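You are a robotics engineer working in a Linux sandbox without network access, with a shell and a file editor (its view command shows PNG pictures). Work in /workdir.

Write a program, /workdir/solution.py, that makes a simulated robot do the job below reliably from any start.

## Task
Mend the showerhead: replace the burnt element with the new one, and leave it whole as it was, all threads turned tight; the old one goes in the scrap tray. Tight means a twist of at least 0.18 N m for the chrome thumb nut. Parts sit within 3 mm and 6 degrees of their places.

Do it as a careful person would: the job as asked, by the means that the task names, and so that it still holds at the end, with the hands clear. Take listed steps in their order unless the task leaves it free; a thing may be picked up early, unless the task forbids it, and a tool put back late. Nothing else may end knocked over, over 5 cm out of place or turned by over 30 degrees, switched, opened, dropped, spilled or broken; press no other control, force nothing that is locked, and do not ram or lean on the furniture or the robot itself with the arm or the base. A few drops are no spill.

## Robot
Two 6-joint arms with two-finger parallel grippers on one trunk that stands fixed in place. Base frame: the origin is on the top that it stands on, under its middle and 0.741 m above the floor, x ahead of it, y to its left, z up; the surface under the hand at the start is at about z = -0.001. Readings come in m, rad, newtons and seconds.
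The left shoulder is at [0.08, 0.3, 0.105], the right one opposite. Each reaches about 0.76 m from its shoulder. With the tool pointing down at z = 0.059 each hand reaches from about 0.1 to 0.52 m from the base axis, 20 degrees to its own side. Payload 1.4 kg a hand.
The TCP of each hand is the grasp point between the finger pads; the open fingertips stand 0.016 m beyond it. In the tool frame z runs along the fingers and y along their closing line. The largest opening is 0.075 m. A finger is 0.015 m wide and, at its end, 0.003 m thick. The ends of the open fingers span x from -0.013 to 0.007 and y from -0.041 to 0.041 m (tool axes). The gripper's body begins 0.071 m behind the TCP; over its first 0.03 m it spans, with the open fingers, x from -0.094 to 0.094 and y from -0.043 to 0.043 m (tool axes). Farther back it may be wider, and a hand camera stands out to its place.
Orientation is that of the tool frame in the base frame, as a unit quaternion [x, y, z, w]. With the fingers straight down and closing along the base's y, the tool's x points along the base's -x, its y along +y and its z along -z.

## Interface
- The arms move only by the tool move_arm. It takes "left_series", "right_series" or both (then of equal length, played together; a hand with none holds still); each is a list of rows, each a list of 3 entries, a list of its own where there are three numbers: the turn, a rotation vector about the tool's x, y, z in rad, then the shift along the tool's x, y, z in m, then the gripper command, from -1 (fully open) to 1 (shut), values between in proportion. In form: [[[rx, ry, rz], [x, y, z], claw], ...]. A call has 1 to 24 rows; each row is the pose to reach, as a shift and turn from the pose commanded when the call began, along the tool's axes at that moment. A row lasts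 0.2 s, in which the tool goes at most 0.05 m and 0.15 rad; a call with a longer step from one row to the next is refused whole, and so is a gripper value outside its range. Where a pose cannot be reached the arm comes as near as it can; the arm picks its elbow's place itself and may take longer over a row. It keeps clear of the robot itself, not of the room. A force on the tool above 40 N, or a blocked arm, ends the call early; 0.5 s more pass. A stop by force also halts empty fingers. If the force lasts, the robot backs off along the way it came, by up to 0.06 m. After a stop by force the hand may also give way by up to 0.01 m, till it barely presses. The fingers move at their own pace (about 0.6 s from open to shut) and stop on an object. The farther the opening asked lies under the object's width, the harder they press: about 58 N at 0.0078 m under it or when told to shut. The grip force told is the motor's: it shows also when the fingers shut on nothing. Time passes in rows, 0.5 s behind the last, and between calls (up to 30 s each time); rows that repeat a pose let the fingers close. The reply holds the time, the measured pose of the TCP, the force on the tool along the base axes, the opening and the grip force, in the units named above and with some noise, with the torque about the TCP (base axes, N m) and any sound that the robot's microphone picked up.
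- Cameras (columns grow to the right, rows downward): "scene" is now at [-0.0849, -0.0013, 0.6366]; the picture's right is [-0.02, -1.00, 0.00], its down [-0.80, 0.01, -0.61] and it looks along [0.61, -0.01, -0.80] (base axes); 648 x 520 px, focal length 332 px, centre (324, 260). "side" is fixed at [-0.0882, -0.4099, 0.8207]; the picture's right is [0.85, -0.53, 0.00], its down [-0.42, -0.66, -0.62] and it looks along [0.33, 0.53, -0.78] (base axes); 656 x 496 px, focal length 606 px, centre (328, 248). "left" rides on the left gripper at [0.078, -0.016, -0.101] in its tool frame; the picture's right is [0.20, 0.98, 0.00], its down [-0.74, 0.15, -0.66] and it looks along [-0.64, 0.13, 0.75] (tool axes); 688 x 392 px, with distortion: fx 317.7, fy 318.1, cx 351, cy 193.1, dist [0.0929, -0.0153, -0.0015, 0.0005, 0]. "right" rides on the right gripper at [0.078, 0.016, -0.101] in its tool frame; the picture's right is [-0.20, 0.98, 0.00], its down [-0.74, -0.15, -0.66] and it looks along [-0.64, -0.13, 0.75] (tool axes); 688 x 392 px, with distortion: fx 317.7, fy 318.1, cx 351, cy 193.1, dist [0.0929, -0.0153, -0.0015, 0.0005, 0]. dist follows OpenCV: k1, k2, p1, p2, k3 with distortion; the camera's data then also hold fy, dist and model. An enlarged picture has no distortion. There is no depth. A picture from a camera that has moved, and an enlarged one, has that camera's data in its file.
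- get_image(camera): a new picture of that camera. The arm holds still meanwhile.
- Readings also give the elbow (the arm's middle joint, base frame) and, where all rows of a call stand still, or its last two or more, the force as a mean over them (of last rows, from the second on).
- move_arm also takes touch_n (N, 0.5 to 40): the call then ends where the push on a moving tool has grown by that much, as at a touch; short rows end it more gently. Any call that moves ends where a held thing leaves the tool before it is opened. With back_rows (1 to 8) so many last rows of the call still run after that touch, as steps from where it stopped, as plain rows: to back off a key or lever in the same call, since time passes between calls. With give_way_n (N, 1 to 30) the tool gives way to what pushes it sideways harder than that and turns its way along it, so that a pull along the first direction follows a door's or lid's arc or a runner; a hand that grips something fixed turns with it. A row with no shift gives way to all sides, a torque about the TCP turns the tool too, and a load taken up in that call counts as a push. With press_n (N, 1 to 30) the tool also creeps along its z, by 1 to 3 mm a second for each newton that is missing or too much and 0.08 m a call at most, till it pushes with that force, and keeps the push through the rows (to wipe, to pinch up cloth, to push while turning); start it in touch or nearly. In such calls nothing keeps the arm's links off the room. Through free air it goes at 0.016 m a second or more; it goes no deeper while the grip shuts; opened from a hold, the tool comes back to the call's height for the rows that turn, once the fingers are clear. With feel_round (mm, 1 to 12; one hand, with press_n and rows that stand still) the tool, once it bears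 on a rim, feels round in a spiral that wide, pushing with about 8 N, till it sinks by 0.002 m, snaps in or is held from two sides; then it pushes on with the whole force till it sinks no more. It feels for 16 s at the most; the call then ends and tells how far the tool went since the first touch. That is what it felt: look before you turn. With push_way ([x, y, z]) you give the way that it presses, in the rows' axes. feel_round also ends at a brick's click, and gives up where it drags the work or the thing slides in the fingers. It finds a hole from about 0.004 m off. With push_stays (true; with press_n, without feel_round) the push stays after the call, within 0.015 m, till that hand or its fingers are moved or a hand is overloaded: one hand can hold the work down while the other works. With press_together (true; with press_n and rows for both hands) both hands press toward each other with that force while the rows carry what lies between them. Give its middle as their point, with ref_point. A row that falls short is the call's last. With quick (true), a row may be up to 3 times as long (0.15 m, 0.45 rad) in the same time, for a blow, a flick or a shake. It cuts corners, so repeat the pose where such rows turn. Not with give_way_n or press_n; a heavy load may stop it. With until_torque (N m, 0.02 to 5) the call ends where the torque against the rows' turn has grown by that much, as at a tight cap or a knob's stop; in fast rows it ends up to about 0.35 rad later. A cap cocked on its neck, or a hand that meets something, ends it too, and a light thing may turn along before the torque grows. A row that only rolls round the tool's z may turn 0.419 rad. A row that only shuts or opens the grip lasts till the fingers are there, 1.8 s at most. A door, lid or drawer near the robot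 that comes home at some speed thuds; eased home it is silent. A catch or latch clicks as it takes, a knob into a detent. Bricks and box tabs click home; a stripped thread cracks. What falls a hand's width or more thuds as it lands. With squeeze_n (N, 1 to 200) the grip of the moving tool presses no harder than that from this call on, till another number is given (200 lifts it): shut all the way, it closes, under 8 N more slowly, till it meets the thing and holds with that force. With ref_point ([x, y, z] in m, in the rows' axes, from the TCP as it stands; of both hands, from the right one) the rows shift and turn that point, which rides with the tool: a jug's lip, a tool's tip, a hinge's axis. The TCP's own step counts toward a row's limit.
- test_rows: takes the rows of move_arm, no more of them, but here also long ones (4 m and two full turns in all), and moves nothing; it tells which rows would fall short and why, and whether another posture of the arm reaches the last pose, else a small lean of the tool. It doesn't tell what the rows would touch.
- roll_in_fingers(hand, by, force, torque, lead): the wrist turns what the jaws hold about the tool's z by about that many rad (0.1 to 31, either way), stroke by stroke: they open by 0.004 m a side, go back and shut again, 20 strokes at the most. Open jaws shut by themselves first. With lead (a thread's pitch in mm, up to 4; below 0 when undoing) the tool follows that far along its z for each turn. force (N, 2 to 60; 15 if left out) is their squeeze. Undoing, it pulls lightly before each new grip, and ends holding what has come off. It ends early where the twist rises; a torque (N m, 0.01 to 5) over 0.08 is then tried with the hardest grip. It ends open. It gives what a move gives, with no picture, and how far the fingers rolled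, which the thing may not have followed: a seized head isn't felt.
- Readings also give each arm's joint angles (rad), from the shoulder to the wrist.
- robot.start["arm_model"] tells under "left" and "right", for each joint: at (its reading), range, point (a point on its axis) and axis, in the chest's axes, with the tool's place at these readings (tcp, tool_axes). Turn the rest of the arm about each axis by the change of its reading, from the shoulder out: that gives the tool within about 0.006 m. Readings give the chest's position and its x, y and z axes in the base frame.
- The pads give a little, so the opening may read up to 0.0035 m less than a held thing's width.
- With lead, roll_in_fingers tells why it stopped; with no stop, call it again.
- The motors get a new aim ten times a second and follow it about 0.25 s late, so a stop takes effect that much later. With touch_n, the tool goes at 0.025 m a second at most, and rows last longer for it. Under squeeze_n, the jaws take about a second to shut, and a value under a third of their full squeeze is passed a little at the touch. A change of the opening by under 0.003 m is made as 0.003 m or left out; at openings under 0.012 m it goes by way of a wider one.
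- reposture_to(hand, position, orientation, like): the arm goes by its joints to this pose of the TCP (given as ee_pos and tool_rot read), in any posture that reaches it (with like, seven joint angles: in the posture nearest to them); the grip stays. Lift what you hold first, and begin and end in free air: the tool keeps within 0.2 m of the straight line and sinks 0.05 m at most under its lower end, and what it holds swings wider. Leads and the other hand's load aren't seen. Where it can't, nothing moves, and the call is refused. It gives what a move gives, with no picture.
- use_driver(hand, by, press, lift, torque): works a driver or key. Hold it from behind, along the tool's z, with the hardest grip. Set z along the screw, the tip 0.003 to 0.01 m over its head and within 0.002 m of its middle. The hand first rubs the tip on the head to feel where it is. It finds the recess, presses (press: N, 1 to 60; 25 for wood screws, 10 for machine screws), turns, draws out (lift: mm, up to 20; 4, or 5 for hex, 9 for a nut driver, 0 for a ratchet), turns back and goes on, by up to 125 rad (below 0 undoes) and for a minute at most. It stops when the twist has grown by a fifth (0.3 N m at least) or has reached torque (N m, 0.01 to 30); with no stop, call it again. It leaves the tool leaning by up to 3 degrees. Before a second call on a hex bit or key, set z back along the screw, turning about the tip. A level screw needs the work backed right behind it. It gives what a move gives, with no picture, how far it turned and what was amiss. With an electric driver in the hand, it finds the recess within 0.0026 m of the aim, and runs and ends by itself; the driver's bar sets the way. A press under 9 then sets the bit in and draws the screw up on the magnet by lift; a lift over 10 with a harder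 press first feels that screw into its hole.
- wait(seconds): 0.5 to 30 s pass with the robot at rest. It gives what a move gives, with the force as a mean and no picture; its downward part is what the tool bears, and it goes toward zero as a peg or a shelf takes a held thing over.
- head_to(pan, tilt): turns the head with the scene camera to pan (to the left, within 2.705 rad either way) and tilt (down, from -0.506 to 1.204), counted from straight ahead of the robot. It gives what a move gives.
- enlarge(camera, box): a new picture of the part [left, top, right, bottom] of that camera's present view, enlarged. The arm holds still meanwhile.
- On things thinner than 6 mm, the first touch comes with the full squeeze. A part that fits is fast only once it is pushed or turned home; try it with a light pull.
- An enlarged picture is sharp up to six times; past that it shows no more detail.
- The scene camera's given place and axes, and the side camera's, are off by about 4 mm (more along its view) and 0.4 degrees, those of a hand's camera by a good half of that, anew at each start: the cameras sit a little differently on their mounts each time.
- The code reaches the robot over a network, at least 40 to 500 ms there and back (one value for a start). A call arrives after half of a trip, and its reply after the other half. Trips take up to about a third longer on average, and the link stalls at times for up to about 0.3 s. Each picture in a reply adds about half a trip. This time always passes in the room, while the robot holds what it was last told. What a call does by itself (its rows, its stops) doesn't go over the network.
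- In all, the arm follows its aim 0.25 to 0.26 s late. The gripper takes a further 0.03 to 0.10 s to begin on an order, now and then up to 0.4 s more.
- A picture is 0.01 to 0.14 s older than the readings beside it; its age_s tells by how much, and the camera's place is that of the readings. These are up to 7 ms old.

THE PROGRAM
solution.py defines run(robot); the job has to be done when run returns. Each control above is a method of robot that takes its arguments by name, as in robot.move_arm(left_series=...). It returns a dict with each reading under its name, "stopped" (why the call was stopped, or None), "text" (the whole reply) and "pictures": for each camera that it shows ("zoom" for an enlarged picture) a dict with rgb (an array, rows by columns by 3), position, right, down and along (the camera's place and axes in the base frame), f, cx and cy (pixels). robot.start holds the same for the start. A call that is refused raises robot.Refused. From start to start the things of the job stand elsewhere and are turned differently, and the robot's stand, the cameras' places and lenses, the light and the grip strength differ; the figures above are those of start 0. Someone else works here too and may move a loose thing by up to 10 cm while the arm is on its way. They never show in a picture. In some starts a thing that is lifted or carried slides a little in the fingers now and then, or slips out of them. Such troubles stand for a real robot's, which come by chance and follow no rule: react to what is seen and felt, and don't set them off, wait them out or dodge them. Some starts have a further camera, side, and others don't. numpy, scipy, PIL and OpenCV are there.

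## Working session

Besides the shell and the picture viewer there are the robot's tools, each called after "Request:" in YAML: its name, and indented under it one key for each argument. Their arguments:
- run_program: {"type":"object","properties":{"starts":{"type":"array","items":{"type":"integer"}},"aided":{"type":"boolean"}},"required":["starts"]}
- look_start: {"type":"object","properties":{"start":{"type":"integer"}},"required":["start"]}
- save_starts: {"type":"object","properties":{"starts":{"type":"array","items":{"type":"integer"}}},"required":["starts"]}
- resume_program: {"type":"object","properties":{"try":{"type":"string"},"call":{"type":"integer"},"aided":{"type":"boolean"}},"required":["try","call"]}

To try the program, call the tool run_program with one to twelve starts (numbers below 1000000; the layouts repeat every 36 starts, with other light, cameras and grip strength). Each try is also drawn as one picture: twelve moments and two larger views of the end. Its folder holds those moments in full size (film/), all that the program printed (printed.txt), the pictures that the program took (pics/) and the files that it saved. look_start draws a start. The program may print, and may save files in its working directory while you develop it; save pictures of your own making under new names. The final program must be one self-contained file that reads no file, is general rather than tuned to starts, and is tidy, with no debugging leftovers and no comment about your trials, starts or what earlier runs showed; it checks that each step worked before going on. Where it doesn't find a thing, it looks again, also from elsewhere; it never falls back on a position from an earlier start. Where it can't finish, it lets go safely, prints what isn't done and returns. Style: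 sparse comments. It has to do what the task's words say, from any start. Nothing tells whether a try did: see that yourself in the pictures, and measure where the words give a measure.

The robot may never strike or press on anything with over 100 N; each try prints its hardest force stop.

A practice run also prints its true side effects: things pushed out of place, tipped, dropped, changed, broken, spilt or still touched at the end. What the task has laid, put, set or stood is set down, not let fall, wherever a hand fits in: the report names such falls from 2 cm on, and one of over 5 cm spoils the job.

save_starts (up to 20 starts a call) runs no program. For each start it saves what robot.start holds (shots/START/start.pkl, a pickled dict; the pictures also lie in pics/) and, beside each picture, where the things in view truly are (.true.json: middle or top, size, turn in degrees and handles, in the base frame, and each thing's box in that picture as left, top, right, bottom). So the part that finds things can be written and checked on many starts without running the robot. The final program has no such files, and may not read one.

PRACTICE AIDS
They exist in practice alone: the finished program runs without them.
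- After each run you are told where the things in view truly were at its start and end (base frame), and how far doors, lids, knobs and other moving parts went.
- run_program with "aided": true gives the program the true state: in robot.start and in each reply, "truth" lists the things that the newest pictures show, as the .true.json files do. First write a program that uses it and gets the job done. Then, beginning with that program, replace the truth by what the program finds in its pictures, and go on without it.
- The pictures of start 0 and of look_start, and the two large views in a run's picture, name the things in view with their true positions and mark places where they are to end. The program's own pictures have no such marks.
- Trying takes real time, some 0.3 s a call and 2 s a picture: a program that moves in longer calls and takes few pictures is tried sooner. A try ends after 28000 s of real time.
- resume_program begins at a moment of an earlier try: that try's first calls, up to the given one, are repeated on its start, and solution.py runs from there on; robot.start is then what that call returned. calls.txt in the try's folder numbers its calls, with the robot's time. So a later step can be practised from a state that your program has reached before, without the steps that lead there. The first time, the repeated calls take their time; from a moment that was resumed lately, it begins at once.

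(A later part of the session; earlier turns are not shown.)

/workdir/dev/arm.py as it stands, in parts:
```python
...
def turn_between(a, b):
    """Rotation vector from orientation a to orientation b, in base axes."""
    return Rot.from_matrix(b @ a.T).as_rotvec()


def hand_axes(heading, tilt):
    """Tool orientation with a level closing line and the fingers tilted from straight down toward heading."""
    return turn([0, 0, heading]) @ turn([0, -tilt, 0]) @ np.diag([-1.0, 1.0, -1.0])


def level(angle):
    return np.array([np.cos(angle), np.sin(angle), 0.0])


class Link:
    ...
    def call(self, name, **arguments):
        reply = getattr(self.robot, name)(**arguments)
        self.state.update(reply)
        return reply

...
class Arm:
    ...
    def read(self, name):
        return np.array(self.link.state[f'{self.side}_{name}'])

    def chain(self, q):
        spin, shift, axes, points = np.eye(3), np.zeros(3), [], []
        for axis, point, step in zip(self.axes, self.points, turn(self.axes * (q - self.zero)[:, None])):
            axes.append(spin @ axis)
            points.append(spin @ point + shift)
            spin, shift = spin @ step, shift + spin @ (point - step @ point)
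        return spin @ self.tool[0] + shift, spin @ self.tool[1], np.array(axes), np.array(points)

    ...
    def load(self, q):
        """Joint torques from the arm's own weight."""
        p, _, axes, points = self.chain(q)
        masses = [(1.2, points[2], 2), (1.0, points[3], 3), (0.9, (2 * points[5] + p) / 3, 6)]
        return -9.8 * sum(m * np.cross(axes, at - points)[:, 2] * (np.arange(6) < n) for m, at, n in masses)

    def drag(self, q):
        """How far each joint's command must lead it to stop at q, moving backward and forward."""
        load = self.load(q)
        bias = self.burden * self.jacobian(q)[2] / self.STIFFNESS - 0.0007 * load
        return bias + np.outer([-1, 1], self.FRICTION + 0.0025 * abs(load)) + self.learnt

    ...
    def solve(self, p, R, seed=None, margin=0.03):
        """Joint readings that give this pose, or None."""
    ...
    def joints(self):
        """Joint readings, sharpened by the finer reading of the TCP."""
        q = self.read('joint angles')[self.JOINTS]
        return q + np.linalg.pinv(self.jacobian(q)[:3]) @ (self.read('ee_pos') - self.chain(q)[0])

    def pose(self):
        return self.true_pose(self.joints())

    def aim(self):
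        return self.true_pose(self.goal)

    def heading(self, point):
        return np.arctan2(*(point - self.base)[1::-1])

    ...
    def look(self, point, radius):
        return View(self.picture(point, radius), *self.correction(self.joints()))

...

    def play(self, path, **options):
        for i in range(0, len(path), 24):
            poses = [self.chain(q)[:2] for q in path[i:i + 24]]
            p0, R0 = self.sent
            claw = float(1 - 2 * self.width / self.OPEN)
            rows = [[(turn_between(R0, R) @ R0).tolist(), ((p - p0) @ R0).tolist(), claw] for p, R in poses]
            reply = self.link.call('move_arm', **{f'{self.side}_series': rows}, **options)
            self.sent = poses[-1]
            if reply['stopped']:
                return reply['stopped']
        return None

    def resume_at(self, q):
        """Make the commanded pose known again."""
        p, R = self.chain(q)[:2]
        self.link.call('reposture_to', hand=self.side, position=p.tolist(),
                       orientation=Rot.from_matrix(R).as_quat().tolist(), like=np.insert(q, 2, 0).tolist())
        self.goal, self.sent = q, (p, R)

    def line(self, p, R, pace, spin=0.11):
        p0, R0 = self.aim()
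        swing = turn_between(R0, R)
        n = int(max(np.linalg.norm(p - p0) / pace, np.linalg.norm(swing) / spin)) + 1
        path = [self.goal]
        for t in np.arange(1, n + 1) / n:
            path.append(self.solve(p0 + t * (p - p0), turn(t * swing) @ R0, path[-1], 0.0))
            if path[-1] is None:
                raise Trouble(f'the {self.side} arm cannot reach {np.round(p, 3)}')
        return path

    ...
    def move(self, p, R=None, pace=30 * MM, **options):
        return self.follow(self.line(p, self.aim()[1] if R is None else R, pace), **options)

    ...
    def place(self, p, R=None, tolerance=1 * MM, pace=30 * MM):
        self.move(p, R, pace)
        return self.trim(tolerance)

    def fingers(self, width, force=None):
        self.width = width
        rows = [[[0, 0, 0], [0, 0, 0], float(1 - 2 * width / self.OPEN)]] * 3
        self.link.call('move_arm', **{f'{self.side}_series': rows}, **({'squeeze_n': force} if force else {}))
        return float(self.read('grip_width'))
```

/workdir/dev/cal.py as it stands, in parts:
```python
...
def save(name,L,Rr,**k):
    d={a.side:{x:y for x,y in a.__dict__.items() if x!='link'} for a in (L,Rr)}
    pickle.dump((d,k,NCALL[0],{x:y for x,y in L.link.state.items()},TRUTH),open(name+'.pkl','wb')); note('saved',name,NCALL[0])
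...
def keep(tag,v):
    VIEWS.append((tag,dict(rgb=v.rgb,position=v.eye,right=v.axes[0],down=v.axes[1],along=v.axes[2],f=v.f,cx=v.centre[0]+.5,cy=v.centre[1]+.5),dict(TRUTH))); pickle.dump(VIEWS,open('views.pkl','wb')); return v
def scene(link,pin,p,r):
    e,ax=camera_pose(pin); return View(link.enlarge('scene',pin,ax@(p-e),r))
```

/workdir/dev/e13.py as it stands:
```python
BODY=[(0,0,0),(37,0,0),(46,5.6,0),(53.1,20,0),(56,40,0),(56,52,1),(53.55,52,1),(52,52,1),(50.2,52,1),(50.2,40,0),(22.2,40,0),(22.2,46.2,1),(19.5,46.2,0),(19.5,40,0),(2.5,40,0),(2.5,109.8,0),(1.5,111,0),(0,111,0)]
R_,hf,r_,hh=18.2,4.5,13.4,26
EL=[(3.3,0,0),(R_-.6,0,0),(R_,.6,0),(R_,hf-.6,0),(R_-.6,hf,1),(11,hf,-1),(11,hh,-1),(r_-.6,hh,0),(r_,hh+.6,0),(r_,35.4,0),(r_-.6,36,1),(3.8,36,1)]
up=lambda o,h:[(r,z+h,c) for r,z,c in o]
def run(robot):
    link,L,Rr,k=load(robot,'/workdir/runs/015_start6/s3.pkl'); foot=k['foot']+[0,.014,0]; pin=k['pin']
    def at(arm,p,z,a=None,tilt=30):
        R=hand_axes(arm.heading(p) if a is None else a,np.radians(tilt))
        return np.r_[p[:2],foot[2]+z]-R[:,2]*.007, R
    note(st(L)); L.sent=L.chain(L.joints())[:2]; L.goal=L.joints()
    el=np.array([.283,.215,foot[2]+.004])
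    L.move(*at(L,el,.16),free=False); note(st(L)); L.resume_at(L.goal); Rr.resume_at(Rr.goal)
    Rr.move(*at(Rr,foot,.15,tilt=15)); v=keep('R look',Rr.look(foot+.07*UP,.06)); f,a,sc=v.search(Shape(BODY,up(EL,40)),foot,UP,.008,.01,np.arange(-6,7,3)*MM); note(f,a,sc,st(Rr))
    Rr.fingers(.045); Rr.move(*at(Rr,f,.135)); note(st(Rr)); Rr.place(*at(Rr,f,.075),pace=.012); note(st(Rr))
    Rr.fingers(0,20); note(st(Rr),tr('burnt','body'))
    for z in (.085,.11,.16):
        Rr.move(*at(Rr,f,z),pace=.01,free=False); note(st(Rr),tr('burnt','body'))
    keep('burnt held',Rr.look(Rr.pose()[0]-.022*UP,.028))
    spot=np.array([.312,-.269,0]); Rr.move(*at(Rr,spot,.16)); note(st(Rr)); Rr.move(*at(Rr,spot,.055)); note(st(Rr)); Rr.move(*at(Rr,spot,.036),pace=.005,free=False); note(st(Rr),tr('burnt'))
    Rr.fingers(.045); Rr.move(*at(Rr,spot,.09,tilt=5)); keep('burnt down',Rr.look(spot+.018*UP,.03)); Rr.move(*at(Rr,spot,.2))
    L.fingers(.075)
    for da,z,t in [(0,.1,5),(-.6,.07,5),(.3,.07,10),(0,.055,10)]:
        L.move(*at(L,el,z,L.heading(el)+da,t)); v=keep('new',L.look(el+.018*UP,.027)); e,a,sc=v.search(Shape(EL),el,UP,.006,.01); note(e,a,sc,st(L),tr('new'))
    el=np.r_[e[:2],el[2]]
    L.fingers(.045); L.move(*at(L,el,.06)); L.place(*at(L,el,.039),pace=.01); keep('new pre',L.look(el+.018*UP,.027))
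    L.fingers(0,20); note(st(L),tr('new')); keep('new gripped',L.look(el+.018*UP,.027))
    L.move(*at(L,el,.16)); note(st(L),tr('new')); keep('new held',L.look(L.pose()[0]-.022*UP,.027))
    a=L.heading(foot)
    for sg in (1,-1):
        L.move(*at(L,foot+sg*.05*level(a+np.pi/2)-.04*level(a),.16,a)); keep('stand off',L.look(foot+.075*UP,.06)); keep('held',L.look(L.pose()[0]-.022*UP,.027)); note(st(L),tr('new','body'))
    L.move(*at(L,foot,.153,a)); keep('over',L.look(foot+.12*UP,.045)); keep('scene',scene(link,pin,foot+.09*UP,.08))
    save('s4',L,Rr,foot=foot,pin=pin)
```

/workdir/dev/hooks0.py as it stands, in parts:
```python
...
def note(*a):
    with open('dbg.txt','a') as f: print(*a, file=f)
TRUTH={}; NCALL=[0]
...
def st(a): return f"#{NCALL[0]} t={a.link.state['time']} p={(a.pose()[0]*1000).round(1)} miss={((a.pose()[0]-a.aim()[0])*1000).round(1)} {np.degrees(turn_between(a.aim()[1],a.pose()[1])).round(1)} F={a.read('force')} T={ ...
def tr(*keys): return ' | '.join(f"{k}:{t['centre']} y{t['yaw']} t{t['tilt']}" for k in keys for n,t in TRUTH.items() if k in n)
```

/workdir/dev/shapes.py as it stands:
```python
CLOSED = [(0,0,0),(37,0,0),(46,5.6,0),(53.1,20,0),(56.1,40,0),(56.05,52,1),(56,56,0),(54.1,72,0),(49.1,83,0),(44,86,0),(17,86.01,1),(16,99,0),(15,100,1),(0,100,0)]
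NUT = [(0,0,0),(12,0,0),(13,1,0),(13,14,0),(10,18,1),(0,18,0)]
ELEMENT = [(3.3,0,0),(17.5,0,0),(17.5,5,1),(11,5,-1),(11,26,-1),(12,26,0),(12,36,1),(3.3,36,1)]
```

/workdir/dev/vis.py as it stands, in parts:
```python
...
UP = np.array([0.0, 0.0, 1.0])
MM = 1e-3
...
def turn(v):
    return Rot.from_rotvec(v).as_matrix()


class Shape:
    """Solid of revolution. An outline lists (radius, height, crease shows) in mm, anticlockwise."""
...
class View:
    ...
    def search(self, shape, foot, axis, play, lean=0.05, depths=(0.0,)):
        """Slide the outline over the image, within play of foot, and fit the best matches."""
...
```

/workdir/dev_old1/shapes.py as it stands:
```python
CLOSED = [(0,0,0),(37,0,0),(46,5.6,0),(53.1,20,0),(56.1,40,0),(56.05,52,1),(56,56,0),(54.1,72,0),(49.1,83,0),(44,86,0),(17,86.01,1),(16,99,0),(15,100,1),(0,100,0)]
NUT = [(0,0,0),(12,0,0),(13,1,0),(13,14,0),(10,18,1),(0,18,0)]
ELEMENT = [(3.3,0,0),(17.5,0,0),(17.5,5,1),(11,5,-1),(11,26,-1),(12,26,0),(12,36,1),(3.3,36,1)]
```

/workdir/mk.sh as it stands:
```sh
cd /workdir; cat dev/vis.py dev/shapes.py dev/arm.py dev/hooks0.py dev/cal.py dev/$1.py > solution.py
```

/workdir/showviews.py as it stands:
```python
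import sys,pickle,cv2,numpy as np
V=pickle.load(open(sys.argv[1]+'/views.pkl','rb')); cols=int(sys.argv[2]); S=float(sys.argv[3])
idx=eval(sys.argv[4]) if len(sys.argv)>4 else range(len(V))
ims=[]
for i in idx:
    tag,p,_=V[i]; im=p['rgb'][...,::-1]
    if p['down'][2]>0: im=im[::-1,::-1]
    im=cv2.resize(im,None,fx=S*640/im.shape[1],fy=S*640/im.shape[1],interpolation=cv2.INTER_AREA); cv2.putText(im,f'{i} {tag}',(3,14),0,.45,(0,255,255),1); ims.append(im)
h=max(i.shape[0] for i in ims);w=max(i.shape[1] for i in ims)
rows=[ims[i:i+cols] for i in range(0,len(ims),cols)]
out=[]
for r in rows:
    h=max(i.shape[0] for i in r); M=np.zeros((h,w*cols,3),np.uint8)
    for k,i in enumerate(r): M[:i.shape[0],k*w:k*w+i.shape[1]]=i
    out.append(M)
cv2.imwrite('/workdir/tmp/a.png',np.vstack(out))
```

```bash
cd /workdir && cat runs/019_start6/dbg.txt | sed 's/  */ /g'; python3 showviews.py runs/019_start6 3 0.8
```

```text
#227 t=566.3 p=[276. 46. 183.1] miss=[-3.1 25.4 27.8] [ 0.4 -0.7 3.9] F=[ 0.2 -0.4 -2.5] T=[ 0.1 0.07 -0.05] w=0.0718 gf=0.1
[ 0.2804 0.0315 -0.004 ] [ 0.0021 -0.0033 1. ] 0.7295529033201862
[ 0.279 0.0319 -0.0047] [0.0046 0.0048 1. ] 0.726602353166851
#244 t=600.7 p=[279.2 37.9 53.4] miss=[ 0.1 0.7 -0.5] [-0.1 0.2 0.2] F=[ 0.6 -0.2 -0.3] T=[0.01 0.02 0. ] w=0.0639 gf=0.0
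#245 t=602.9 p=[279.3 36.8 49.7] miss=[ 0.3 -0.4 1.9] [-0.2 -0.1 0.1] F=[-0.7 -0.6 -0.5] T=[0. 0.01 0.02] w=0.0639 gf=0.1 body:[0.27, 0.004, 0.052] y-106.0 t0
#246 t=605.6 p=[282.9 -4.1 82.6] miss=[ 2.4 -0.2 -2.2] [-0.4 -0. -0.3] F=[ 0.3 0.4 -0.2] T=[ 0. 0.01 -0.01] w=0.038 gf=0.0
#257 t=627.9 p=[281.1 19. 78.6] miss=[ 0.7 -7.1 3.7] [0.1 0.6 0.7] F=[ 0.3 -14.9 7.4] T=[1.34 0.26 0.52] w=0.038 gf=0.0
#261 t=630.6 p=[277.7 20.6 78.5] miss=[-2.7 -5.5 3.7] [0.1 0.6 1.5] F=[ -1.2 -12.5 6.1] T=[ 1.1 -0.14 0.36] w=0.0236 gf=50.6 burnt:[0.275, 0.032, 0.055] y-106.0 t0 | body:[0.267, 0.005, 0.052] y-106.0 t0
saved s4 261
left -8 #262 t=632.4 p=[283.5 45.9 48.2] miss=[4.5 8.6 0.3] [ 0.5 -0.2 0.7] F=[ 1.4 13.9 9. ] T=[-1.56 0.17 -0.51] w=0.0637 gf=0.1 burnt:[0.275, 0.032, 0.055] y-106.0 t0 | body:[0.267, 0.005, 0.052] y-106.0 t0
left -16 #263 t=634.2 p=[282.8 47.6 46.5] miss=[ 3.7 10.4 -1.4] [1. 0.1 0.8] F=[ 1.7 9.4 16.8] T=[-1.24 0.18 -0.36] w=0.0638 gf=0.0 burnt:[0.275, 0.032, 0.055] y-106.0 t0 | body:[0.267, 0.005, 0.052] y-106.0 t0
left -24 #264 t=635.9 p=[280.5 49.6 40.9] miss=[ 1.4 12.3 -6.9] [1.8 1. 0.8] F=[ 0.4 7.4 21. ] T=[-1.09 0.06 -0.31] w=0.0638 gf=0.1 burnt:[0.275, 0.032, 0.055] y-107.0 t0 | body:[0.267, 0.005, 0.052] y-106.0 t0
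right 4 #265 t=637.5 p=[277. 21.3 79.3] miss=[-3.4 -4.8 4.4] [0.5 0.8 1.5] F=[ -0.1 -14.3 4.3] T=[ 1.07 -0.11 0.48] w=0.0236 gf=50.9 burnt:[0.275, 0.032, 0.055] y-107.0 t0 | body:[0.267, 0.005, 0.052] y-106.0 t0
right 6 #266 t=638.9 p=[276.6 21.7 79.7] miss=[-3.8 -4.4 4.8] [0.6 0.9 1.5] F=[ -1.4 -15.5 2.3] T=[ 1.08 -0.06 0.47] w=0.0236 gf=51.3 burnt:[0.275, 0.032, 0.055] y-107.0 t0 | body:[0.267, 0.005, 0.052] y-106.0 t0
right 8 #267 t=640.2 p=[276.1 22.3 80.5] miss=[-4.3 -3.8 5.7] [0.8 0.9 1.4] F=[ -0.7 -15. 0.3] T=[ 1.18 -0.06 0.52] w=0.0236 gf=51.0 burnt:[0.275, 0.032, 0.055] y-107.0 t0 | body:[0.267, 0.005, 0.052] y-106.0 t0
right 10 #268 t=641.6 p=[275.8 22.7 81. ] miss=[-4.7 -3.4 6.2] [0.9 1. 1.5] F=[ 0.4 -14.4 0. ] T=[1.02 0.03 0.51] w=0.0236 gf=50.9 burnt:[0.275, 0.032, 0.055] y-107.0 t0 | body:[0.267, 0.005, 0.052] y-106.0 t0
right 12 #269 t=643.0 p=[275.9 22.7 81.2] miss=[-4.6 -3.4 6.4] [1. 1.2 1.4] F=[ -2.1 -15. -1.1] T=[ 1.02 -0.01 0.51] w=0.0236 gf=50.8 burnt:[0.275, 0.032, 0.055] y-107.0 t0 | body:[0.267, 0.005, 0.052] y-106.0 t0
right 14 #270 t=644.3 p=[275.7 23.1 81.7] miss=[-4.7 -3. 6.8] [1.1 1.2 1.4] F=[ -1.7 -14.7 -3.8] T=[0.9 0.03 0.42] w=0.0236 gf=51.0 burnt:[0.275, 0.032, 0.055] y-107.0 t0 | body:[0.267, 0.005, 0.052] y-106.0 t0
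right 16 #271 t=645.7 p=[275.4 23.3 82.2] miss=[-5. -2.8 7.4] [1.3 1.2 1.4] F=[ -2.4 -16.8 -5.1] T=[ 1.03 -0.01 0.48] w=0.0236 gf=50.6 burnt:[0.275, 0.032, 0.055] y-107.0 t0 | body:[0.267, 0.005, 0.052] y-106.0 t0
right 18 #272 t=647.1 p=[275.4 23.5 82.6] miss=[-5.1 -2.6 7.8] [1.4 1.2 1.4] F=[ -2.6 -15.5 -7.5] T=[0.97 0. 0.45] w=0.0236 gf=50.9 burnt:[0.275, 0.032, 0.055] y-107.0 t0 | body:[0.267, 0.005, 0.052] y-106.0 t0
right 20 #273 t=648.0 p=[275.4 23.5 82.6] miss=[-5.1 -2.6 7.8] [1.4 1.2 1.4] F=[ -1.8 -15.1 -7.8] T=[ 0.91 -0.02 0.45] w=0.0236 gf=50.8 burnt:[0.275, 0.032, 0.055] y-107.0 t0 | body:[0.267, 0.005, 0.052] y-106.0 t0
right 22 #274 t=649.0 p=[275.4 23.6 82.6] miss=[-5.1 -2.5 7.8] [1.4 1.2 1.4] F=[ -2. -15.5 -7.6] T=[0.96 0.01 0.46] w=0.0236 gf=50.6 burnt:[0.275, 0.032, 0.055] y-107.0 t0 | body:[0.267, 0.005, 0.052] y-106.0 t0
right 24 #275 t=650.0 p=[275.4 23.6 82.6] miss=[-5.1 -2.5 7.8] [1.4 1.2 1.4] F=[ -2.1 -15.5 -8.6] T=[0.93 0. 0.46] w=0.0236 gf=51.2 burnt:[0.275, 0.032, 0.055] y-107.0 t0 | body:[0.267, 0.005, 0.052] y-106.0 t0
right 26 #276 t=650.9 p=[275.4 23.6 82.6] miss=[-5.1 -2.5 7.8] [1.4 1.2 1.4] F=[ -2.7 -14.9 -9.8] T=[0.97 0.01 0.4 ] w=0.0236 gf=51.4 burnt:[0.275, 0.032, 0.055] y-107.0 t0 | body:[0.267, 0.005, 0.052] y-106.0 t0
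right 28 #277 t=651.9 p=[275.4 23.6 82.6] miss=[-5.1 -2.5 7.8] [1.4 1.2 1.4] F=[ -2.8 -15.7 -8.8] T=[0.93 0. 0.45] w=0.0236 gf=50.6 burnt:[0.275, 0.032, 0.055] y-107.0 t0 | body:[0.267, 0.005, 0.052] y-106.0 t0
#277 t=651.9 p=[280.4 49.8 40.9] miss=[ 1.3 12.5 -6.9] [1.9 1. 0.8] F=[ 1.9 11.3 22.9] T=[-1.62 0.02 -0.43] w=0.0637 gf=0.0
```

View /workdir/tmp/a.png

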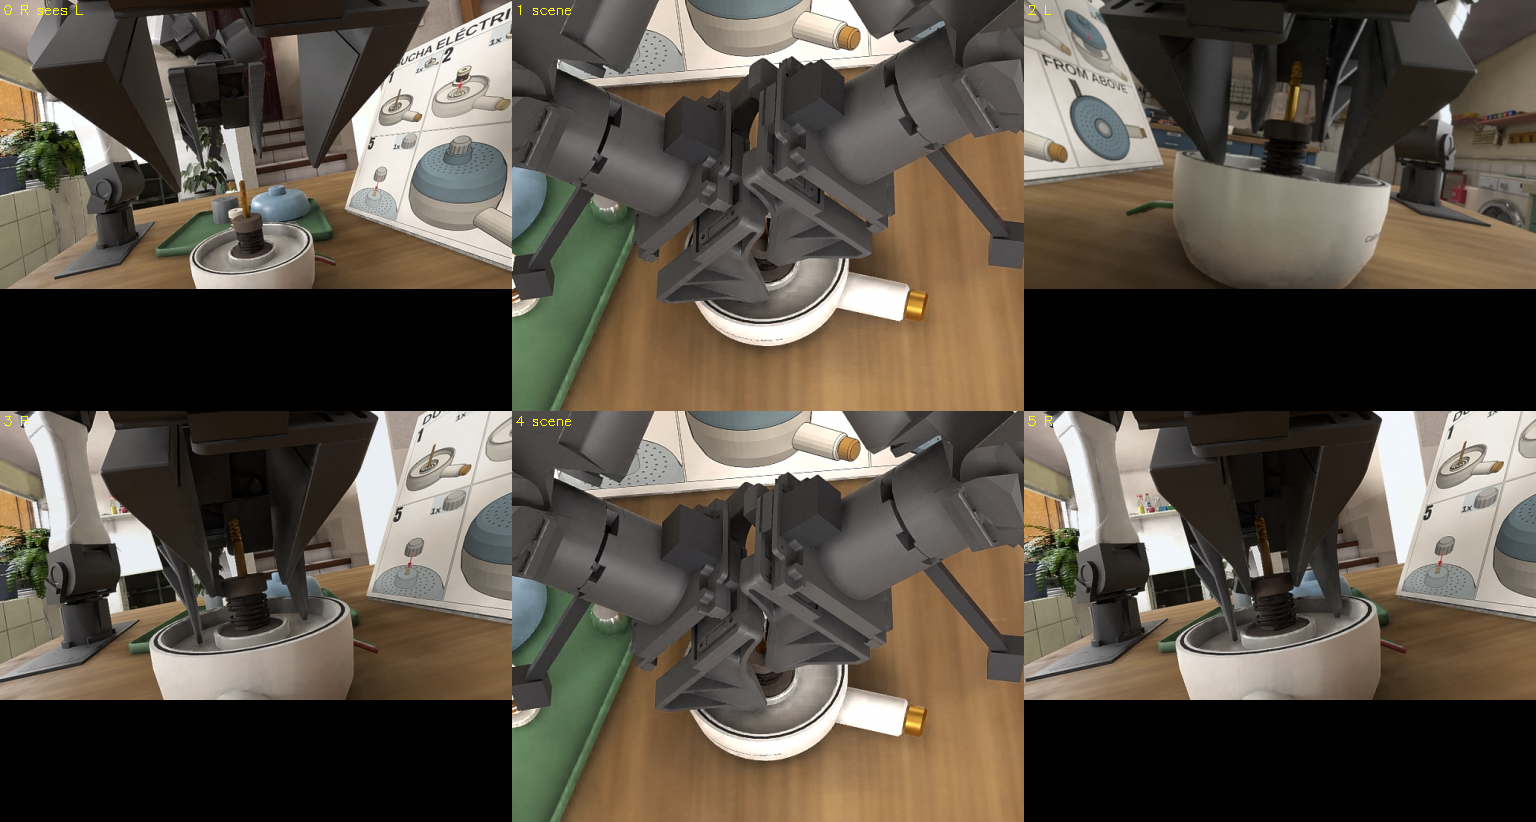

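```bash
cd /workdir
python3 - <<'EOF'
s=open('dev/e13.py').read()
head=s[:s.index("    el=np.array")]
open('dev/e15.py','w').write(head+'''
    el=np.array([.283,.215,foot[2]+.004])
    L.move(*at(L,el,.16),free=False); L.resume_at(L.goal); Rr.resume_at(Rr.goal)
    S=Shape(BODY,up(EL,40)); yaw=np.radians(-106); d=.08
    f=Rr.look(foot+.07*UP,.06).search(S,foot,UP,.008,.01,np.arange(-6,7,3)*MM)[0]
    Rr.move(*at(Rr,f+(d+.03)*level(yaw),.11,yaw+np.pi,45)); Rr.fingers(.05); Rr.place(*at(Rr,f+d*level(yaw),.026,yaw+np.pi,45),pace=.015); Rr.fingers(0,200); note(st(Rr),tr('body'))
    a=yaw+np.pi/2
    L.move(*at(L,foot,.135,a,20)); f,ax,sc=L.look(foot+.07*UP,.06).search(S,foot,UP,.008,.01,np.arange(-6,7,3)*MM); note(f,ax,sc)
    L.fingers(.04); L.place(*at(L,f,.074,a,20),pace=.01); note(st(L))
    keep('scene',scene(link,pin,foot+.11*UP,.13))
    L.fingers(0,200); note(st(L),tr('burnt','body'))
    save('s4',L,Rr,foot=f,pin=pin,a=a)
    def bear(force):
        series={}
        steps=np.linspace(L.burden,force,4)[1:]
        for arm in (L,Rr):
            rows=[]
            for arm.burden in (steps if arm is L else -np.maximum(steps-4,0)): rows.append(arm.goal+arm.drag(arm.goal).mean(0))
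            poses=[arm.chain(q)[:2] for q in rows+rows[-1:]*2]; p0,R0=arm.sent
            series[arm.side+'_series']=[[(turn_between(R0, R) @ R0).tolist(), ((p - p0) @ R0).tolist(), 1] for p, R in poses]; arm.sent=poses[-1]
        r=link.call('move_arm',**series); note(force,st(L)); note('   ',st(Rr),tr('burnt','body'),[k for k in r if k not in robot.start])
    for f in range(4,32,2):
        bear(f)
        if TRUTH['burnt element']['centre'][2]-TRUTH['shower head body']['centre'][2]>.009 or TRUTH['shower head body']['tilt']>10: break
    keep('scene',scene(link,pin,foot+.11*UP,.13)); keep('L',L.look(foot+.07*UP,.07))
''')
EOF
sh mk.sh e15
```

```text
(no output)
```

Request:
resume_program:
  try: "015_start6"
  call: 227
  aided: true

```text
start 6: the program ran to its end; ended at 605 s after 22 calls; force stops 0; side effects: sh body is still touched; sh burnt is still touched; picture: runs/020_start6/film.png
truly, at the start (base frame, m): shower head body middle [0.273, -0.012, 0.052], turned -106.0 degrees; pale blue spray plate middle [0.281, 0.015, 0.07], turned -106.0 degrees; new element middle [0.281, 0.213, 0.019], turned 70.0 degrees; chrome thumb nut middle [0.281, 0.015, 0.106], turned -106.0 degrees; scrap tray inside top [0.312, -0.269, 0.001], turned -58.0 degrees; scrap tray middle [0.312, -0.269, 0.003], turned -58.0 degrees; shower parts tray middle [0.302, 0.242, 0.003], turned -107.0 degrees; shower head leaflet middle [0.582, 0.006, 0.129], turned -86.0 degrees
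truly, at the end (base frame, m): shower head body middle [0.269, 0.003, 0.052], turned -110.0 degrees; grey heating chamber middle [0.267, 0.299, 0.022], turned -54.0 degrees; pale blue spray plate middle [0.366, 0.256, 0.028], turned -65.0 degrees; new element middle [0.281, 0.213, 0.019], turned 70.0 degrees; chrome thumb nut middle [0.351, 0.151, 0.01], turned -129.0 degrees; burnt element middle [0.279, 0.029, 0.066], turned -110.0 degrees; scrap tray inside top [0.312, -0.269, 0.001], turned -58.0 degrees; scrap tray middle [0.312, -0.269, 0.003], turned -58.0 degrees; shower parts tray middle [0.302, 0.242, 0.003], turned -107.0 degrees; shower head leaflet middle [0.582, 0.006, 0.129], turned -86.0 degrees
```

```bash
cd /workdir && cat runs/020_start6/dbg.txt | sed 's/  */ /g'; python3 showviews.py runs/020_start6 3 0.7
```

```text
#227 t=566.3 p=[276. 46. 183.1] miss=[-3.1 25.4 27.8] [ 0.4 -0.7 3.9] F=[ 0.2 -0.4 -2.5] T=[ 0.1 0.07 -0.05] w=0.0718 gf=0.1
#236 t=583.2 p=[255.5 -48.1 25.4] miss=[ 0.6 0.7 -0.9] [-0.2 0. 0. ] F=[0.5 1.3 0.6] T=[ 0.06 -0.02 0.02] w=0.0255 gf=51.3 body:[0.268, 0.005, 0.052] y-109.0 t0
[ 0.28 0.0338 -0.0039] [-0. -0.0032 1. ] 0.6935898929500502
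#240 t=593.4 p=[277. 34.2 74.9] miss=[-0.7 -0.2 -1. ] [-0.1 -0.1 0.1] F=[ 0.7 -1. 0.1] T=[-0.02 0.03 0.03] w=0.0388 gf=0.0
#242 t=595.7 p=[276.9 34.9 74.6] miss=[-0.8 0.5 -1.3] [ 0. -0. 0.2] F=[-0.4 -1.3 0.1] T=[-0.01 0.04 0.01] w=0.0257 gf=51.1 burnt:[0.277, 0.032, 0.055] y-109.0 t0 | body:[0.268, 0.005, 0.052] y-109.0 t0
saved s4 242
4 #243 t=597.5 p=[276.8 34.5 75. ] miss=[-0.9 0.1 -0.9] [ 0. -0.2 0.1] F=[ 0.5 1.4 -3. ] T=[-0.04 0.03 0.05] w=0.0257 gf=51.0
 #243 t=597.5 p=[255.1 -47.8 25.4] miss=[ 0.2 0.9 -0.8] [-0.2 -0. 0.1] F=[ 0.7 -1.6 0.9] T=[0.04 0. 0.01] w=0.0255 gf=50.8 burnt:[0.277, 0.032, 0.055] y-109.0 t0 | body:[0.268, 0.005, 0.052] y-109.0 t0 ['left_mean force', 'right_mean force', "right joints allow a turn about the tool's z of"]
6 #244 t=599.3 p=[277.5 34.6 75.4] miss=[-0.2 0.2 -0.5] [-0.1 -0.2 0.2] F=[-0.9 2. -5. ] T=[-0.04 -0.02 0.05] w=0.0257 gf=51.4
 #244 t=599.3 p=[255.6 -48.5 25.1] miss=[ 0.7 0.2 -1.2] [-0.4 -0. 0. ] F=[ 1.1 -0.1 1.9] T=[ 0.11 -0.04 0. ] w=0.0255 gf=50.9 burnt:[0.277, 0.032, 0.055] y-109.0 t0 | body:[0.268, 0.005, 0.052] y-109.0 t0 ['left_mean force', 'right_mean force', "right joints allow a turn about the tool's z of"]
8 #245 t=601.0 p=[277.5 34.5 75.6] miss=[-0.2 0.1 -0.3] [-0.1 -0.2 0.2] F=[-1.8 0.6 -5.7] T=[0.02 0.04 0.05] w=0.0257 gf=50.9
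 #245 t=601.0 p=[256.2 -49.2 24.7] miss=[ 1.3 -0.5 -1.6] [-0.6 -0.2 0. ] F=[1.7 0. 1.9] T=[ 0.16 -0.07 -0.03] w=0.0255 gf=52.0 burnt:[0.277, 0.032, 0.055] y-109.0 t0 | body:[0.268, 0.005, 0.052] y-109.0 t0 ['left_mean force', 'right_mean force', "right joints allow a turn about the tool's z of"]
10 #246 t=602.8 p=[277.6 34.4 75.7] miss=[-0.1 -0. -0.2] [-0.2 -0.2 0.2] F=[-1.2 1.7 -9.1] T=[-0.04 -0.02 0.04] w=0.0257 gf=51.1
 #246 t=602.8 p=[256.2 -49.6 24.3] miss=[ 1.3 -0.8 -1.9] [-0.8 -0.2 0. ] F=[0.9 0.1 3.2] T=[ 0.27 -0.14 0. ] w=0.0255 gf=51.2 burnt:[0.277, 0.032, 0.055] y-109.0 t0 | body:[0.268, 0.005, 0.052] y-109.0 t0 ['left_mean force', 'right_mean force', "right joints allow a turn about the tool's z of"]
MSG 247 heard pop
12 #247 t=604.6 p=[279.5 31.9 86.4] miss=[ 1.8 -2.6 10.5] [-1.3 -1.1 0.1] F=[-2.1 0.1 -2.4] T=[ 0.18 -0.05 0. ] w=0.0257 gf=51.5
 #247 t=604.6 p=[256.8 -51.2 23.5] miss=[ 1.9 -2.5 -2.8] [-1.1 -0.4 -0.4] F=[3.8 2.6 3.5] T=[ 0. -0.03 -0.03] w=0.0255 gf=50.9 burnt:[0.279, 0.029, 0.066] y-110.0 t1 | body:[0.269, 0.003, 0.052] y-110.0 t1 ['left_mean force', 'right_mean force', "right joints allow a turn about the tool's z of", 'heard']
```

View /workdir/tmp/a.png

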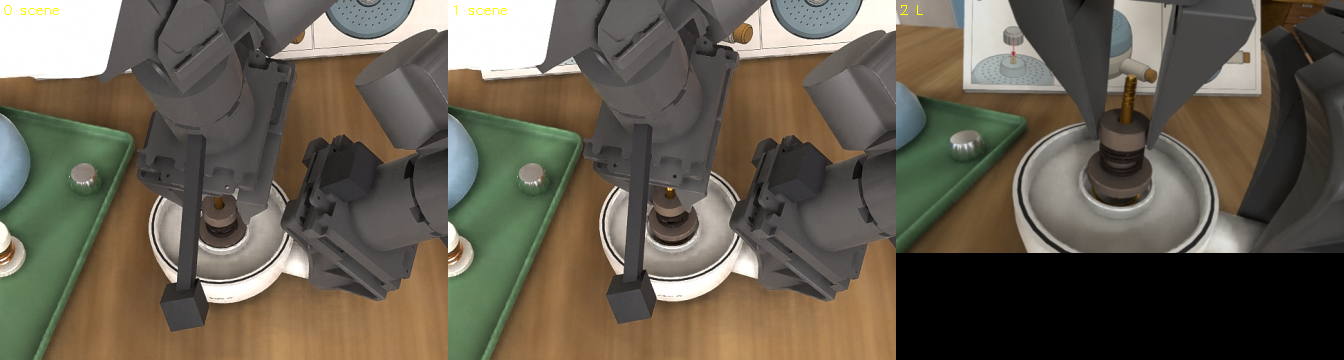

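```bash
cd /workdir
python3 - <<'EOF'
s=open('dev/e13.py').read()
head=s[:s.index("def run")]
b=open('dev/e15.py').read(); bear=b[b.index("    def bear"):b.index("    for f in range(4,32")]
bear=bear[:bear.index("; note(force")]+"; note(force,st(L),tr('element'))\n"
open('dev/e16.py','w').write(head+'''def run(robot):
    link,L,Rr,k=load(robot,'/workdir/runs/020_start6/s4.pkl'); foot=k['foot']; pin=k['pin']; a=k['a']; yaw=np.radians(-109)
    def at(arm,p,z,a=None,tilt=30):
        R=hand_axes(arm.heading(p) if a is None else a,np.radians(tilt))
        return np.r_[p[:2],foot[2]+z]-R[:,2]*.007, R
'''+bear+'''
    bear(6); bear(12); bear(13)
    L.burden=Rr.burden=0; L.goal=L.joints(); L.move(*at(L,foot,.082,a,20),pace=.002,free=False); Rr.move(*Rr.aim(),free=False); note(st(L),tr('burnt','body'))
    L.move(*at(L,foot,.078,a,20),pace=.002,free=False); note(st(L),tr('burnt','body'))
    L.fingers(.045); note(tr('burnt','body')); L.move(*at(L,foot,.15,a,20))
    el=np.array([.2815,.2148,foot[2]+.004]); L.move(*at(L,el,.15))
    Rr.fingers(.05); Rr.move(Rr.aim()[0]+.1*UP+.02*level(yaw)); S=Shape(BODY,up(EL,40))
    Rr.move(*at(Rr,foot,.14,tilt=15)); v=keep('R look',Rr.look(foot+.07*UP,.06)); f,ax,sc=v.search(S,foot,UP,.008,.01,np.arange(-6,7,3)*MM); note(f,ax,sc,st(Rr))
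    Rr.move(*at(Rr,f,.135,tilt=20)); Rr.place(*at(Rr,f,.075,tilt=20),pace=.012); note(st(Rr))
    Rr.fingers(0,25); note(st(Rr),tr('burnt','body'))
    for z in (.085,.11,.16):
        Rr.move(*at(Rr,f,z,tilt=20),pace=.01,free=False); note(st(Rr),tr('burnt','body'))
    if TRUTH['shower head body']['centre'][2]>.06: return
    keep('burnt held',Rr.look(Rr.pose()[0]-.022*UP,.028))
    Rr.move(*at(Rr,f,.24,np.radians(75),70)); L.move(*at(L,f+[-.05,.13,0],.13,np.radians(-70),65)); keep('underside',L.look(Rr.pose()[0]+.03*Rr.pose()[1][:,2],.03)); L.move(*at(L,el,.15))
    spot=np.array([.312,-.269,0]); Rr.move(*at(Rr,spot,.16,tilt=20)); Rr.move(*at(Rr,spot,.055,tilt=20)); note(st(Rr)); Rr.move(*at(Rr,spot,.036,tilt=20),pace=.005,free=False); note(st(Rr),tr('burnt'))
    Rr.fingers(.05); Rr.move(*at(Rr,spot,.09,tilt=5)); keep('burnt down',Rr.look(spot+.018*UP,.03)); Rr.move(*at(Rr,spot,.14))
    Rr.move(*at(Rr,foot,.14,tilt=10)); v=keep('R look',Rr.look(foot+.07*UP,.06)); f,ax,sc=v.search(Shape(BODY),foot,UP,.008,.01,np.arange(-6,7,3)*MM); note(f,ax,sc); keep('seat',Rr.look(f+.045*UP,.025)); d=.08
    Rr.move(*at(Rr,f+(d+.03)*level(yaw),.11,yaw+np.pi,45)); Rr.fingers(.05); Rr.place(*at(Rr,f+d*level(yaw),.026,yaw+np.pi,45),pace=.015); Rr.fingers(0,200); note(st(Rr),tr('body'))
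    L.move(*at(L,el,.06,tilt=25)); L.place(*at(L,el,.039,tilt=25),pace=.01); L.fingers(0,30); note(st(L),tr('new'))
    L.move(*at(L,el,.16,tilt=25)); a=L.heading(foot)
    L.move(*at(L,foot+.05*level(a+np.pi/2)-.04*level(a),.16,a,25)); keep('stand off',L.look(foot+.075*UP,.06)); keep('held',L.look(L.pose()[0]-.022*UP,.027)); note(st(L),tr('new','body'))
    L.move(*at(L,foot,.153,a,25)); keep('over',L.look(foot+.12*UP,.045)); keep('scene',scene(link,pin,foot+.09*UP,.08))
    save('s5',L,Rr,foot=foot,pin=pin,a=a)
''')
EOF
sh mk.sh e16
```

```text
(no output)
```

Request:
resume_program:
  try: "020_start6"
  call: 242
  aided: true

```text
start 6: the program crashed; ended at 604 s after 5 calls; force stops 0; side effects: sh body is still touched; sh burnt is still touched; picture: runs/021_start6/film.png
truly, at the start (base frame, m): shower head body middle [0.273, -0.012, 0.052], turned -106.0 degrees; pale blue spray plate middle [0.281, 0.015, 0.07], turned -106.0 degrees; new element middle [0.281, 0.213, 0.019], turned 70.0 degrees; chrome thumb nut middle [0.281, 0.015, 0.106], turned -106.0 degrees; scrap tray inside top [0.312, -0.269, 0.001], turned -58.0 degrees; scrap tray middle [0.312, -0.269, 0.003], turned -58.0 degrees; shower parts tray middle [0.302, 0.242, 0.003], turned -107.0 degrees; shower head leaflet middle [0.582, 0.006, 0.129], turned -86.0 degrees
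truly, at the end (base frame, m): shower head body middle [0.269, 0.003, 0.052], turned -109.0 degrees; grey heating chamber middle [0.267, 0.299, 0.022], turned -54.0 degrees; pale blue spray plate middle [0.366, 0.256, 0.028], turned -65.0 degrees; new element middle [0.281, 0.213, 0.019], turned 70.0 degrees; chrome thumb nut middle [0.351, 0.151, 0.01], turned -129.0 degrees; burnt element middle [0.278, 0.029, 0.065], turned -110.0 degrees; scrap tray inside top [0.312, -0.269, 0.001], turned -58.0 degrees; scrap tray middle [0.312, -0.269, 0.003], turned -58.0 degrees; shower parts tray middle [0.302, 0.242, 0.003], turned -107.0 degrees; shower head leaflet middle [0.582, 0.006, 0.129], turned -86.0 degrees
Traceback (most recent call last):
  File "solution.py", line 524, in run
    L.burden=Rr.burden=0; L.goal=L.joints(); L.move(*at(L,foot,.082,a,20),pace=.002,free=False); Rr.move(*Rr.aim(),free=False); note(st(L),tr('burnt','body'))
                                                                                                 ~~~~~~~^^^^^^^^^^^^^^^^^^^^^^
  File "solution.py", line 405, in move
    return self.follow(self.line(p, self.aim()[1] if R is None else R, pace), **options)
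           ~~~~~~~~~~~^^^^^^^^^^^^^^^^^^^^^^^^^^^^^^^^^^^^^^^^^^^^^^^^^^^^^^^^^^^^^^^^^^
  File "solution.py", line 398, in follow
    stopped = self.play(rows, **options)
  File "solution.py", line 364, in play
    reply = self.link.call('move_arm', **{f'{self.side}_series': rows}, **options)
  File "solution.py", line 446, in call
    r=_call(self,name,**k); NCALL[0]+=1
  File "solution.py", line 232, in call
    reply = getattr(self.robot, name)(**arguments)
Refused: row 1 steps farther than a row can; nothing moved
```

```bash
cd /workdir && python3 - <<'EOF'
s=open('dev/arm.py').read()
a=s.index('    def play('); b=s.index('    def resume_at')
s=s[:a]+'''    def rows(self, poses):
        (p0, R0), self.sent = self.sent, poses[-1]
        claw = float(1 - 2 * self.width / self.OPEN)
        return [[(turn_between(R0, R) @ R0).tolist(), ((p - p0) @ R0).tolist(), claw] for p, R in poses]

    def play(self, path, **options):
        poses = [self.sent]
        for q in path:
            poses += between(poses[-1], self.chain(q)[:2], 48 * MM, 0.145)
        for i in range(1, len(poses), 24):
            reply = self.link.call('move_arm', **{f'{self.side}_series': self.rows(poses[i:i + 24])}, **options)
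            if reply['stopped']:
                return reply['stopped']
        return None

'''+s[b:]
a=s.index('    def line('); b=s.index("            if path[-1] is None")
s=s[:a]+'''    def line(self, p, R, pace, spin=0.11):
        path = [self.goal]
        for pose in between(self.aim(), (p, R), pace, spin):
            path.append(self.solve(*pose, path[-1], 0.0))
'''+s[b:]
s=s.replace('''def hand_axes(''','''def between(start, end, pace, spin):
    """Evenly spaced poses after start, up to end."""
    swing = turn_between(start[1], end[1])
    n = int(max(np.linalg.norm(end[0] - start[0]) / pace, np.linalg.norm(swing) / spin)) + 1
    return [(start[0] + t * (end[0] - start[0]), turn(t * swing) @ start[1]) for t in np.arange(1, n + 1) / n]


def hand_axes(''')
open('dev/arm.py','w').write(s)
EOF
sh mk.sh e16
```

```text
(no output)
```

Request:
resume_program:
  try: "020_start6"
  call: 242
  aided: true

```text
start 6: the program ran to its end; ended at 706 s after 53 calls; force stops 0; side effects: sh body is still touched; sh element is still touched; picture: runs/022_start6/film.png
truly, at the start (base frame, m): shower head body middle [0.273, -0.012, 0.052], turned -106.0 degrees; pale blue spray plate middle [0.281, 0.015, 0.07], turned -106.0 degrees; new element middle [0.281, 0.213, 0.019], turned 70.0 degrees; chrome thumb nut middle [0.281, 0.015, 0.106], turned -106.0 degrees; scrap tray inside top [0.312, -0.269, 0.001], turned -58.0 degrees; scrap tray middle [0.312, -0.269, 0.003], turned -58.0 degrees; shower parts tray middle [0.302, 0.242, 0.003], turned -107.0 degrees; shower head leaflet middle [0.582, 0.006, 0.129], turned -86.0 degrees
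truly, at the end (base frame, m): shower head body middle [0.268, 0.006, 0.052], turned -112.0 degrees; grey heating chamber middle [0.267, 0.299, 0.022], turned -54.0 degrees; pale blue spray plate middle [0.366, 0.256, 0.028], turned -65.0 degrees; new element middle [0.276, 0.032, 0.13], turned 40.0 degrees; chrome thumb nut middle [0.351, 0.151, 0.01], turned -129.0 degrees; burnt element middle [0.3, -0.277, 0.019], turned -154.0 degrees; scrap tray inside top [0.312, -0.269, 0.001], turned -58.0 degrees; scrap tray middle [0.312, -0.269, 0.003], turned -58.0 degrees; shower parts tray middle [0.302, 0.242, 0.003], turned -107.0 degrees; shower head leaflet middle [0.582, 0.006, 0.129], turned -86.0 degrees
```

```bash
cd /workdir && cat runs/022_start6/dbg.txt | sed 's/  */ /g; s/new element:[^|]*| //; s/ T=\[[^]]*\]//'; python3 showviews.py runs/022_start6 3 0.8 "[1,2,3,4,5,6,7,8,9]"
```

```text
6 #243 t=597.5 p=[277.1 34.4 75.2] miss=[-0.6 -0. -0.7] [-0.1 -0.1 0.2] F=[-0.7 0.5 -2.5] w=0.0257 gf=50.5 element:[0.281, 0.213, 0.019] y70.0 t0 | element:[0.277, 0.032, 0.055] y-109.0 t0
MSG 244 heard pop
12 #244 t=599.3 p=[279.4 31.9 85.7] miss=[ 1.7 -2.6 9.8] [-1.2 -0.9 0.1] F=[-2.1 0.2 -3.7] w=0.0257 gf=51.1 element:[0.281, 0.213, 0.019] y70.0 t0 | element:[0.279, 0.029, 0.065] y-110.0 t1
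13 #245 t=601.0 p=[279.5 31.8 85.8] miss=[ 1.8 -2.7 9.9] [-1.2 -0.9 0.1] F=[-1.9 0.8 -3.4] w=0.0257 gf=50.5 element:[0.281, 0.213, 0.019] y70.0 t0 | element:[0.279, 0.029, 0.065] y-110.0 t1
#247 t=605.4 p=[278.3 32.1 84.5] miss=[ 0.6 -2.3 -0.2] [-0.2 -0.2 -0.2] F=[-1. 0.7 -0.3] w=0.0257 gf=50.9 burnt:[0.278, 0.029, 0.065] y-110.0 t2 | body:[0.269, 0.003, 0.052] y-109.0 t2
#248 t=607.5 p=[278.3 32.7 79.5] miss=[ 0.6 -1.8 -1.2] [-0.2 -0.2 -0.2] F=[-1.3 0.5 -1.5] w=0.0257 gf=50.5 burnt:[0.278, 0.029, 0.06] y-110.0 t2 | body:[0.269, 0.003, 0.052] y-109.0 t2
burnt:[0.279, 0.029, 0.057] y-111.0 t2 | body:[0.269, 0.003, 0.052] y-109.0 t2
[ 0.2787 0.0305 -0.0031] [0.0069 0.0065 1. ] 0.6899522049104152 #255 t=621.8 p=[280.1 30.6 144.2] miss=[ 1.1 -1.7 1.4] [-0.3 0. -0. ] F=[1.2 0.7 0.2] w=0.0495 gf=0.2
#260 t=633.2 p=[277.6 28.6 78.9] miss=[0.2 0.1 1.3] [ 0.2 -0.3 0.2] F=[0.3 0. 0.2] w=0.0495 gf=0.0
#261 t=635.8 p=[277. 29. 79.1] miss=[-0.4 0.5 1.4] [ 0.3 -0.3 0.3] F=[1. 1.5 0.3] w=0.0252 gf=23.4 burnt:[0.278, 0.031, 0.056] y-110.0 t0 | body:[0.269, 0.005, 0.052] y-110.0 t0
#262 t=637.9 p=[278.1 28.1 86.6] miss=[ 0.7 -0.4 -1. ] [ 0. -0.2 0.1] F=[-1.1 -0.7 -0.6] w=0.0251 gf=23.0 burnt:[0.277, 0.031, 0.064] y-110.0 t0 | body:[0.269, 0.005, 0.052] y-110.0 t0
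#263 t=640.3 p=[277.7 28.7 107.6] miss=[ 0.3 0.2 -5. ] [-0.2 -0. 0.2] F=[ 0.1 0.4 -0.7] w=0.0244 gf=24.3 burnt:[0.278, 0.031, 0.085] y-105.0 t1 | body:[0.269, 0.005, 0.052] y-110.0 t0
#264 t=643.3 p=[277.4 27.5 161. ] miss=[-0. -1. -1.6] [-0.1 -0.1 0.2] F=[-0.7 -1.2 -1.6] w=0.0244 gf=23.3 burnt:[0.277, 0.03, 0.138] y-105.0 t1 | body:[0.269, 0.005, 0.052] y-110.0 t0
#271 t=662.5 p=[ 311.7 -269. 57.8] miss=[2. 0.3 0.2] [ 0.1 -0.2 -0. ] F=[0.7 0.6 0.7] w=0.0244 gf=23.5
#272 t=665.0 p=[ 309.2 -269.5 41.5] miss=[-0.5 -0.2 2.8] [-0. 0.2 -0. ] F=[-1. -0.3 2.3] w=0.0244 gf=23.4 burnt:[0.3, -0.277, 0.019] y-154.0 t0
[ 0.2795 0.031 -0.0027] [0.0018 0.0077 1. ] 0.7911526114833178
#284 t=687.9 p=[251.6 -48.6 26.3] miss=[-0.2 0.7 -0.7] [-0. 0.2 0.2] F=[-0.1 -0.5 0. ] w=0.0254 gf=51.1 body:[0.268, 0.006, 0.052] y-112.0 t0
#288 t=696.5 p=[278.9 215.4 42.2] miss=[ 0.2 -0.5 0.7] [0. 0.3 0.1] F=[1.1 0.5 0.2] w=0.0259 gf=29.5 new:[0.281, 0.213, 0.019] y70.0 t0
#292 t=702.1 p=[290.4 98.7 158.7] miss=[-0.7 -0. -3.7] [ 0.3 -0. 0.2] F=[ 0.5 0.3 -0.7] w=0.0259 gf=30.7 new:[0.29, 0.095, 0.135] y41.0 t0 | body:[0.268, 0.006, 0.052] y-112.0 t0
saved s5 295
```

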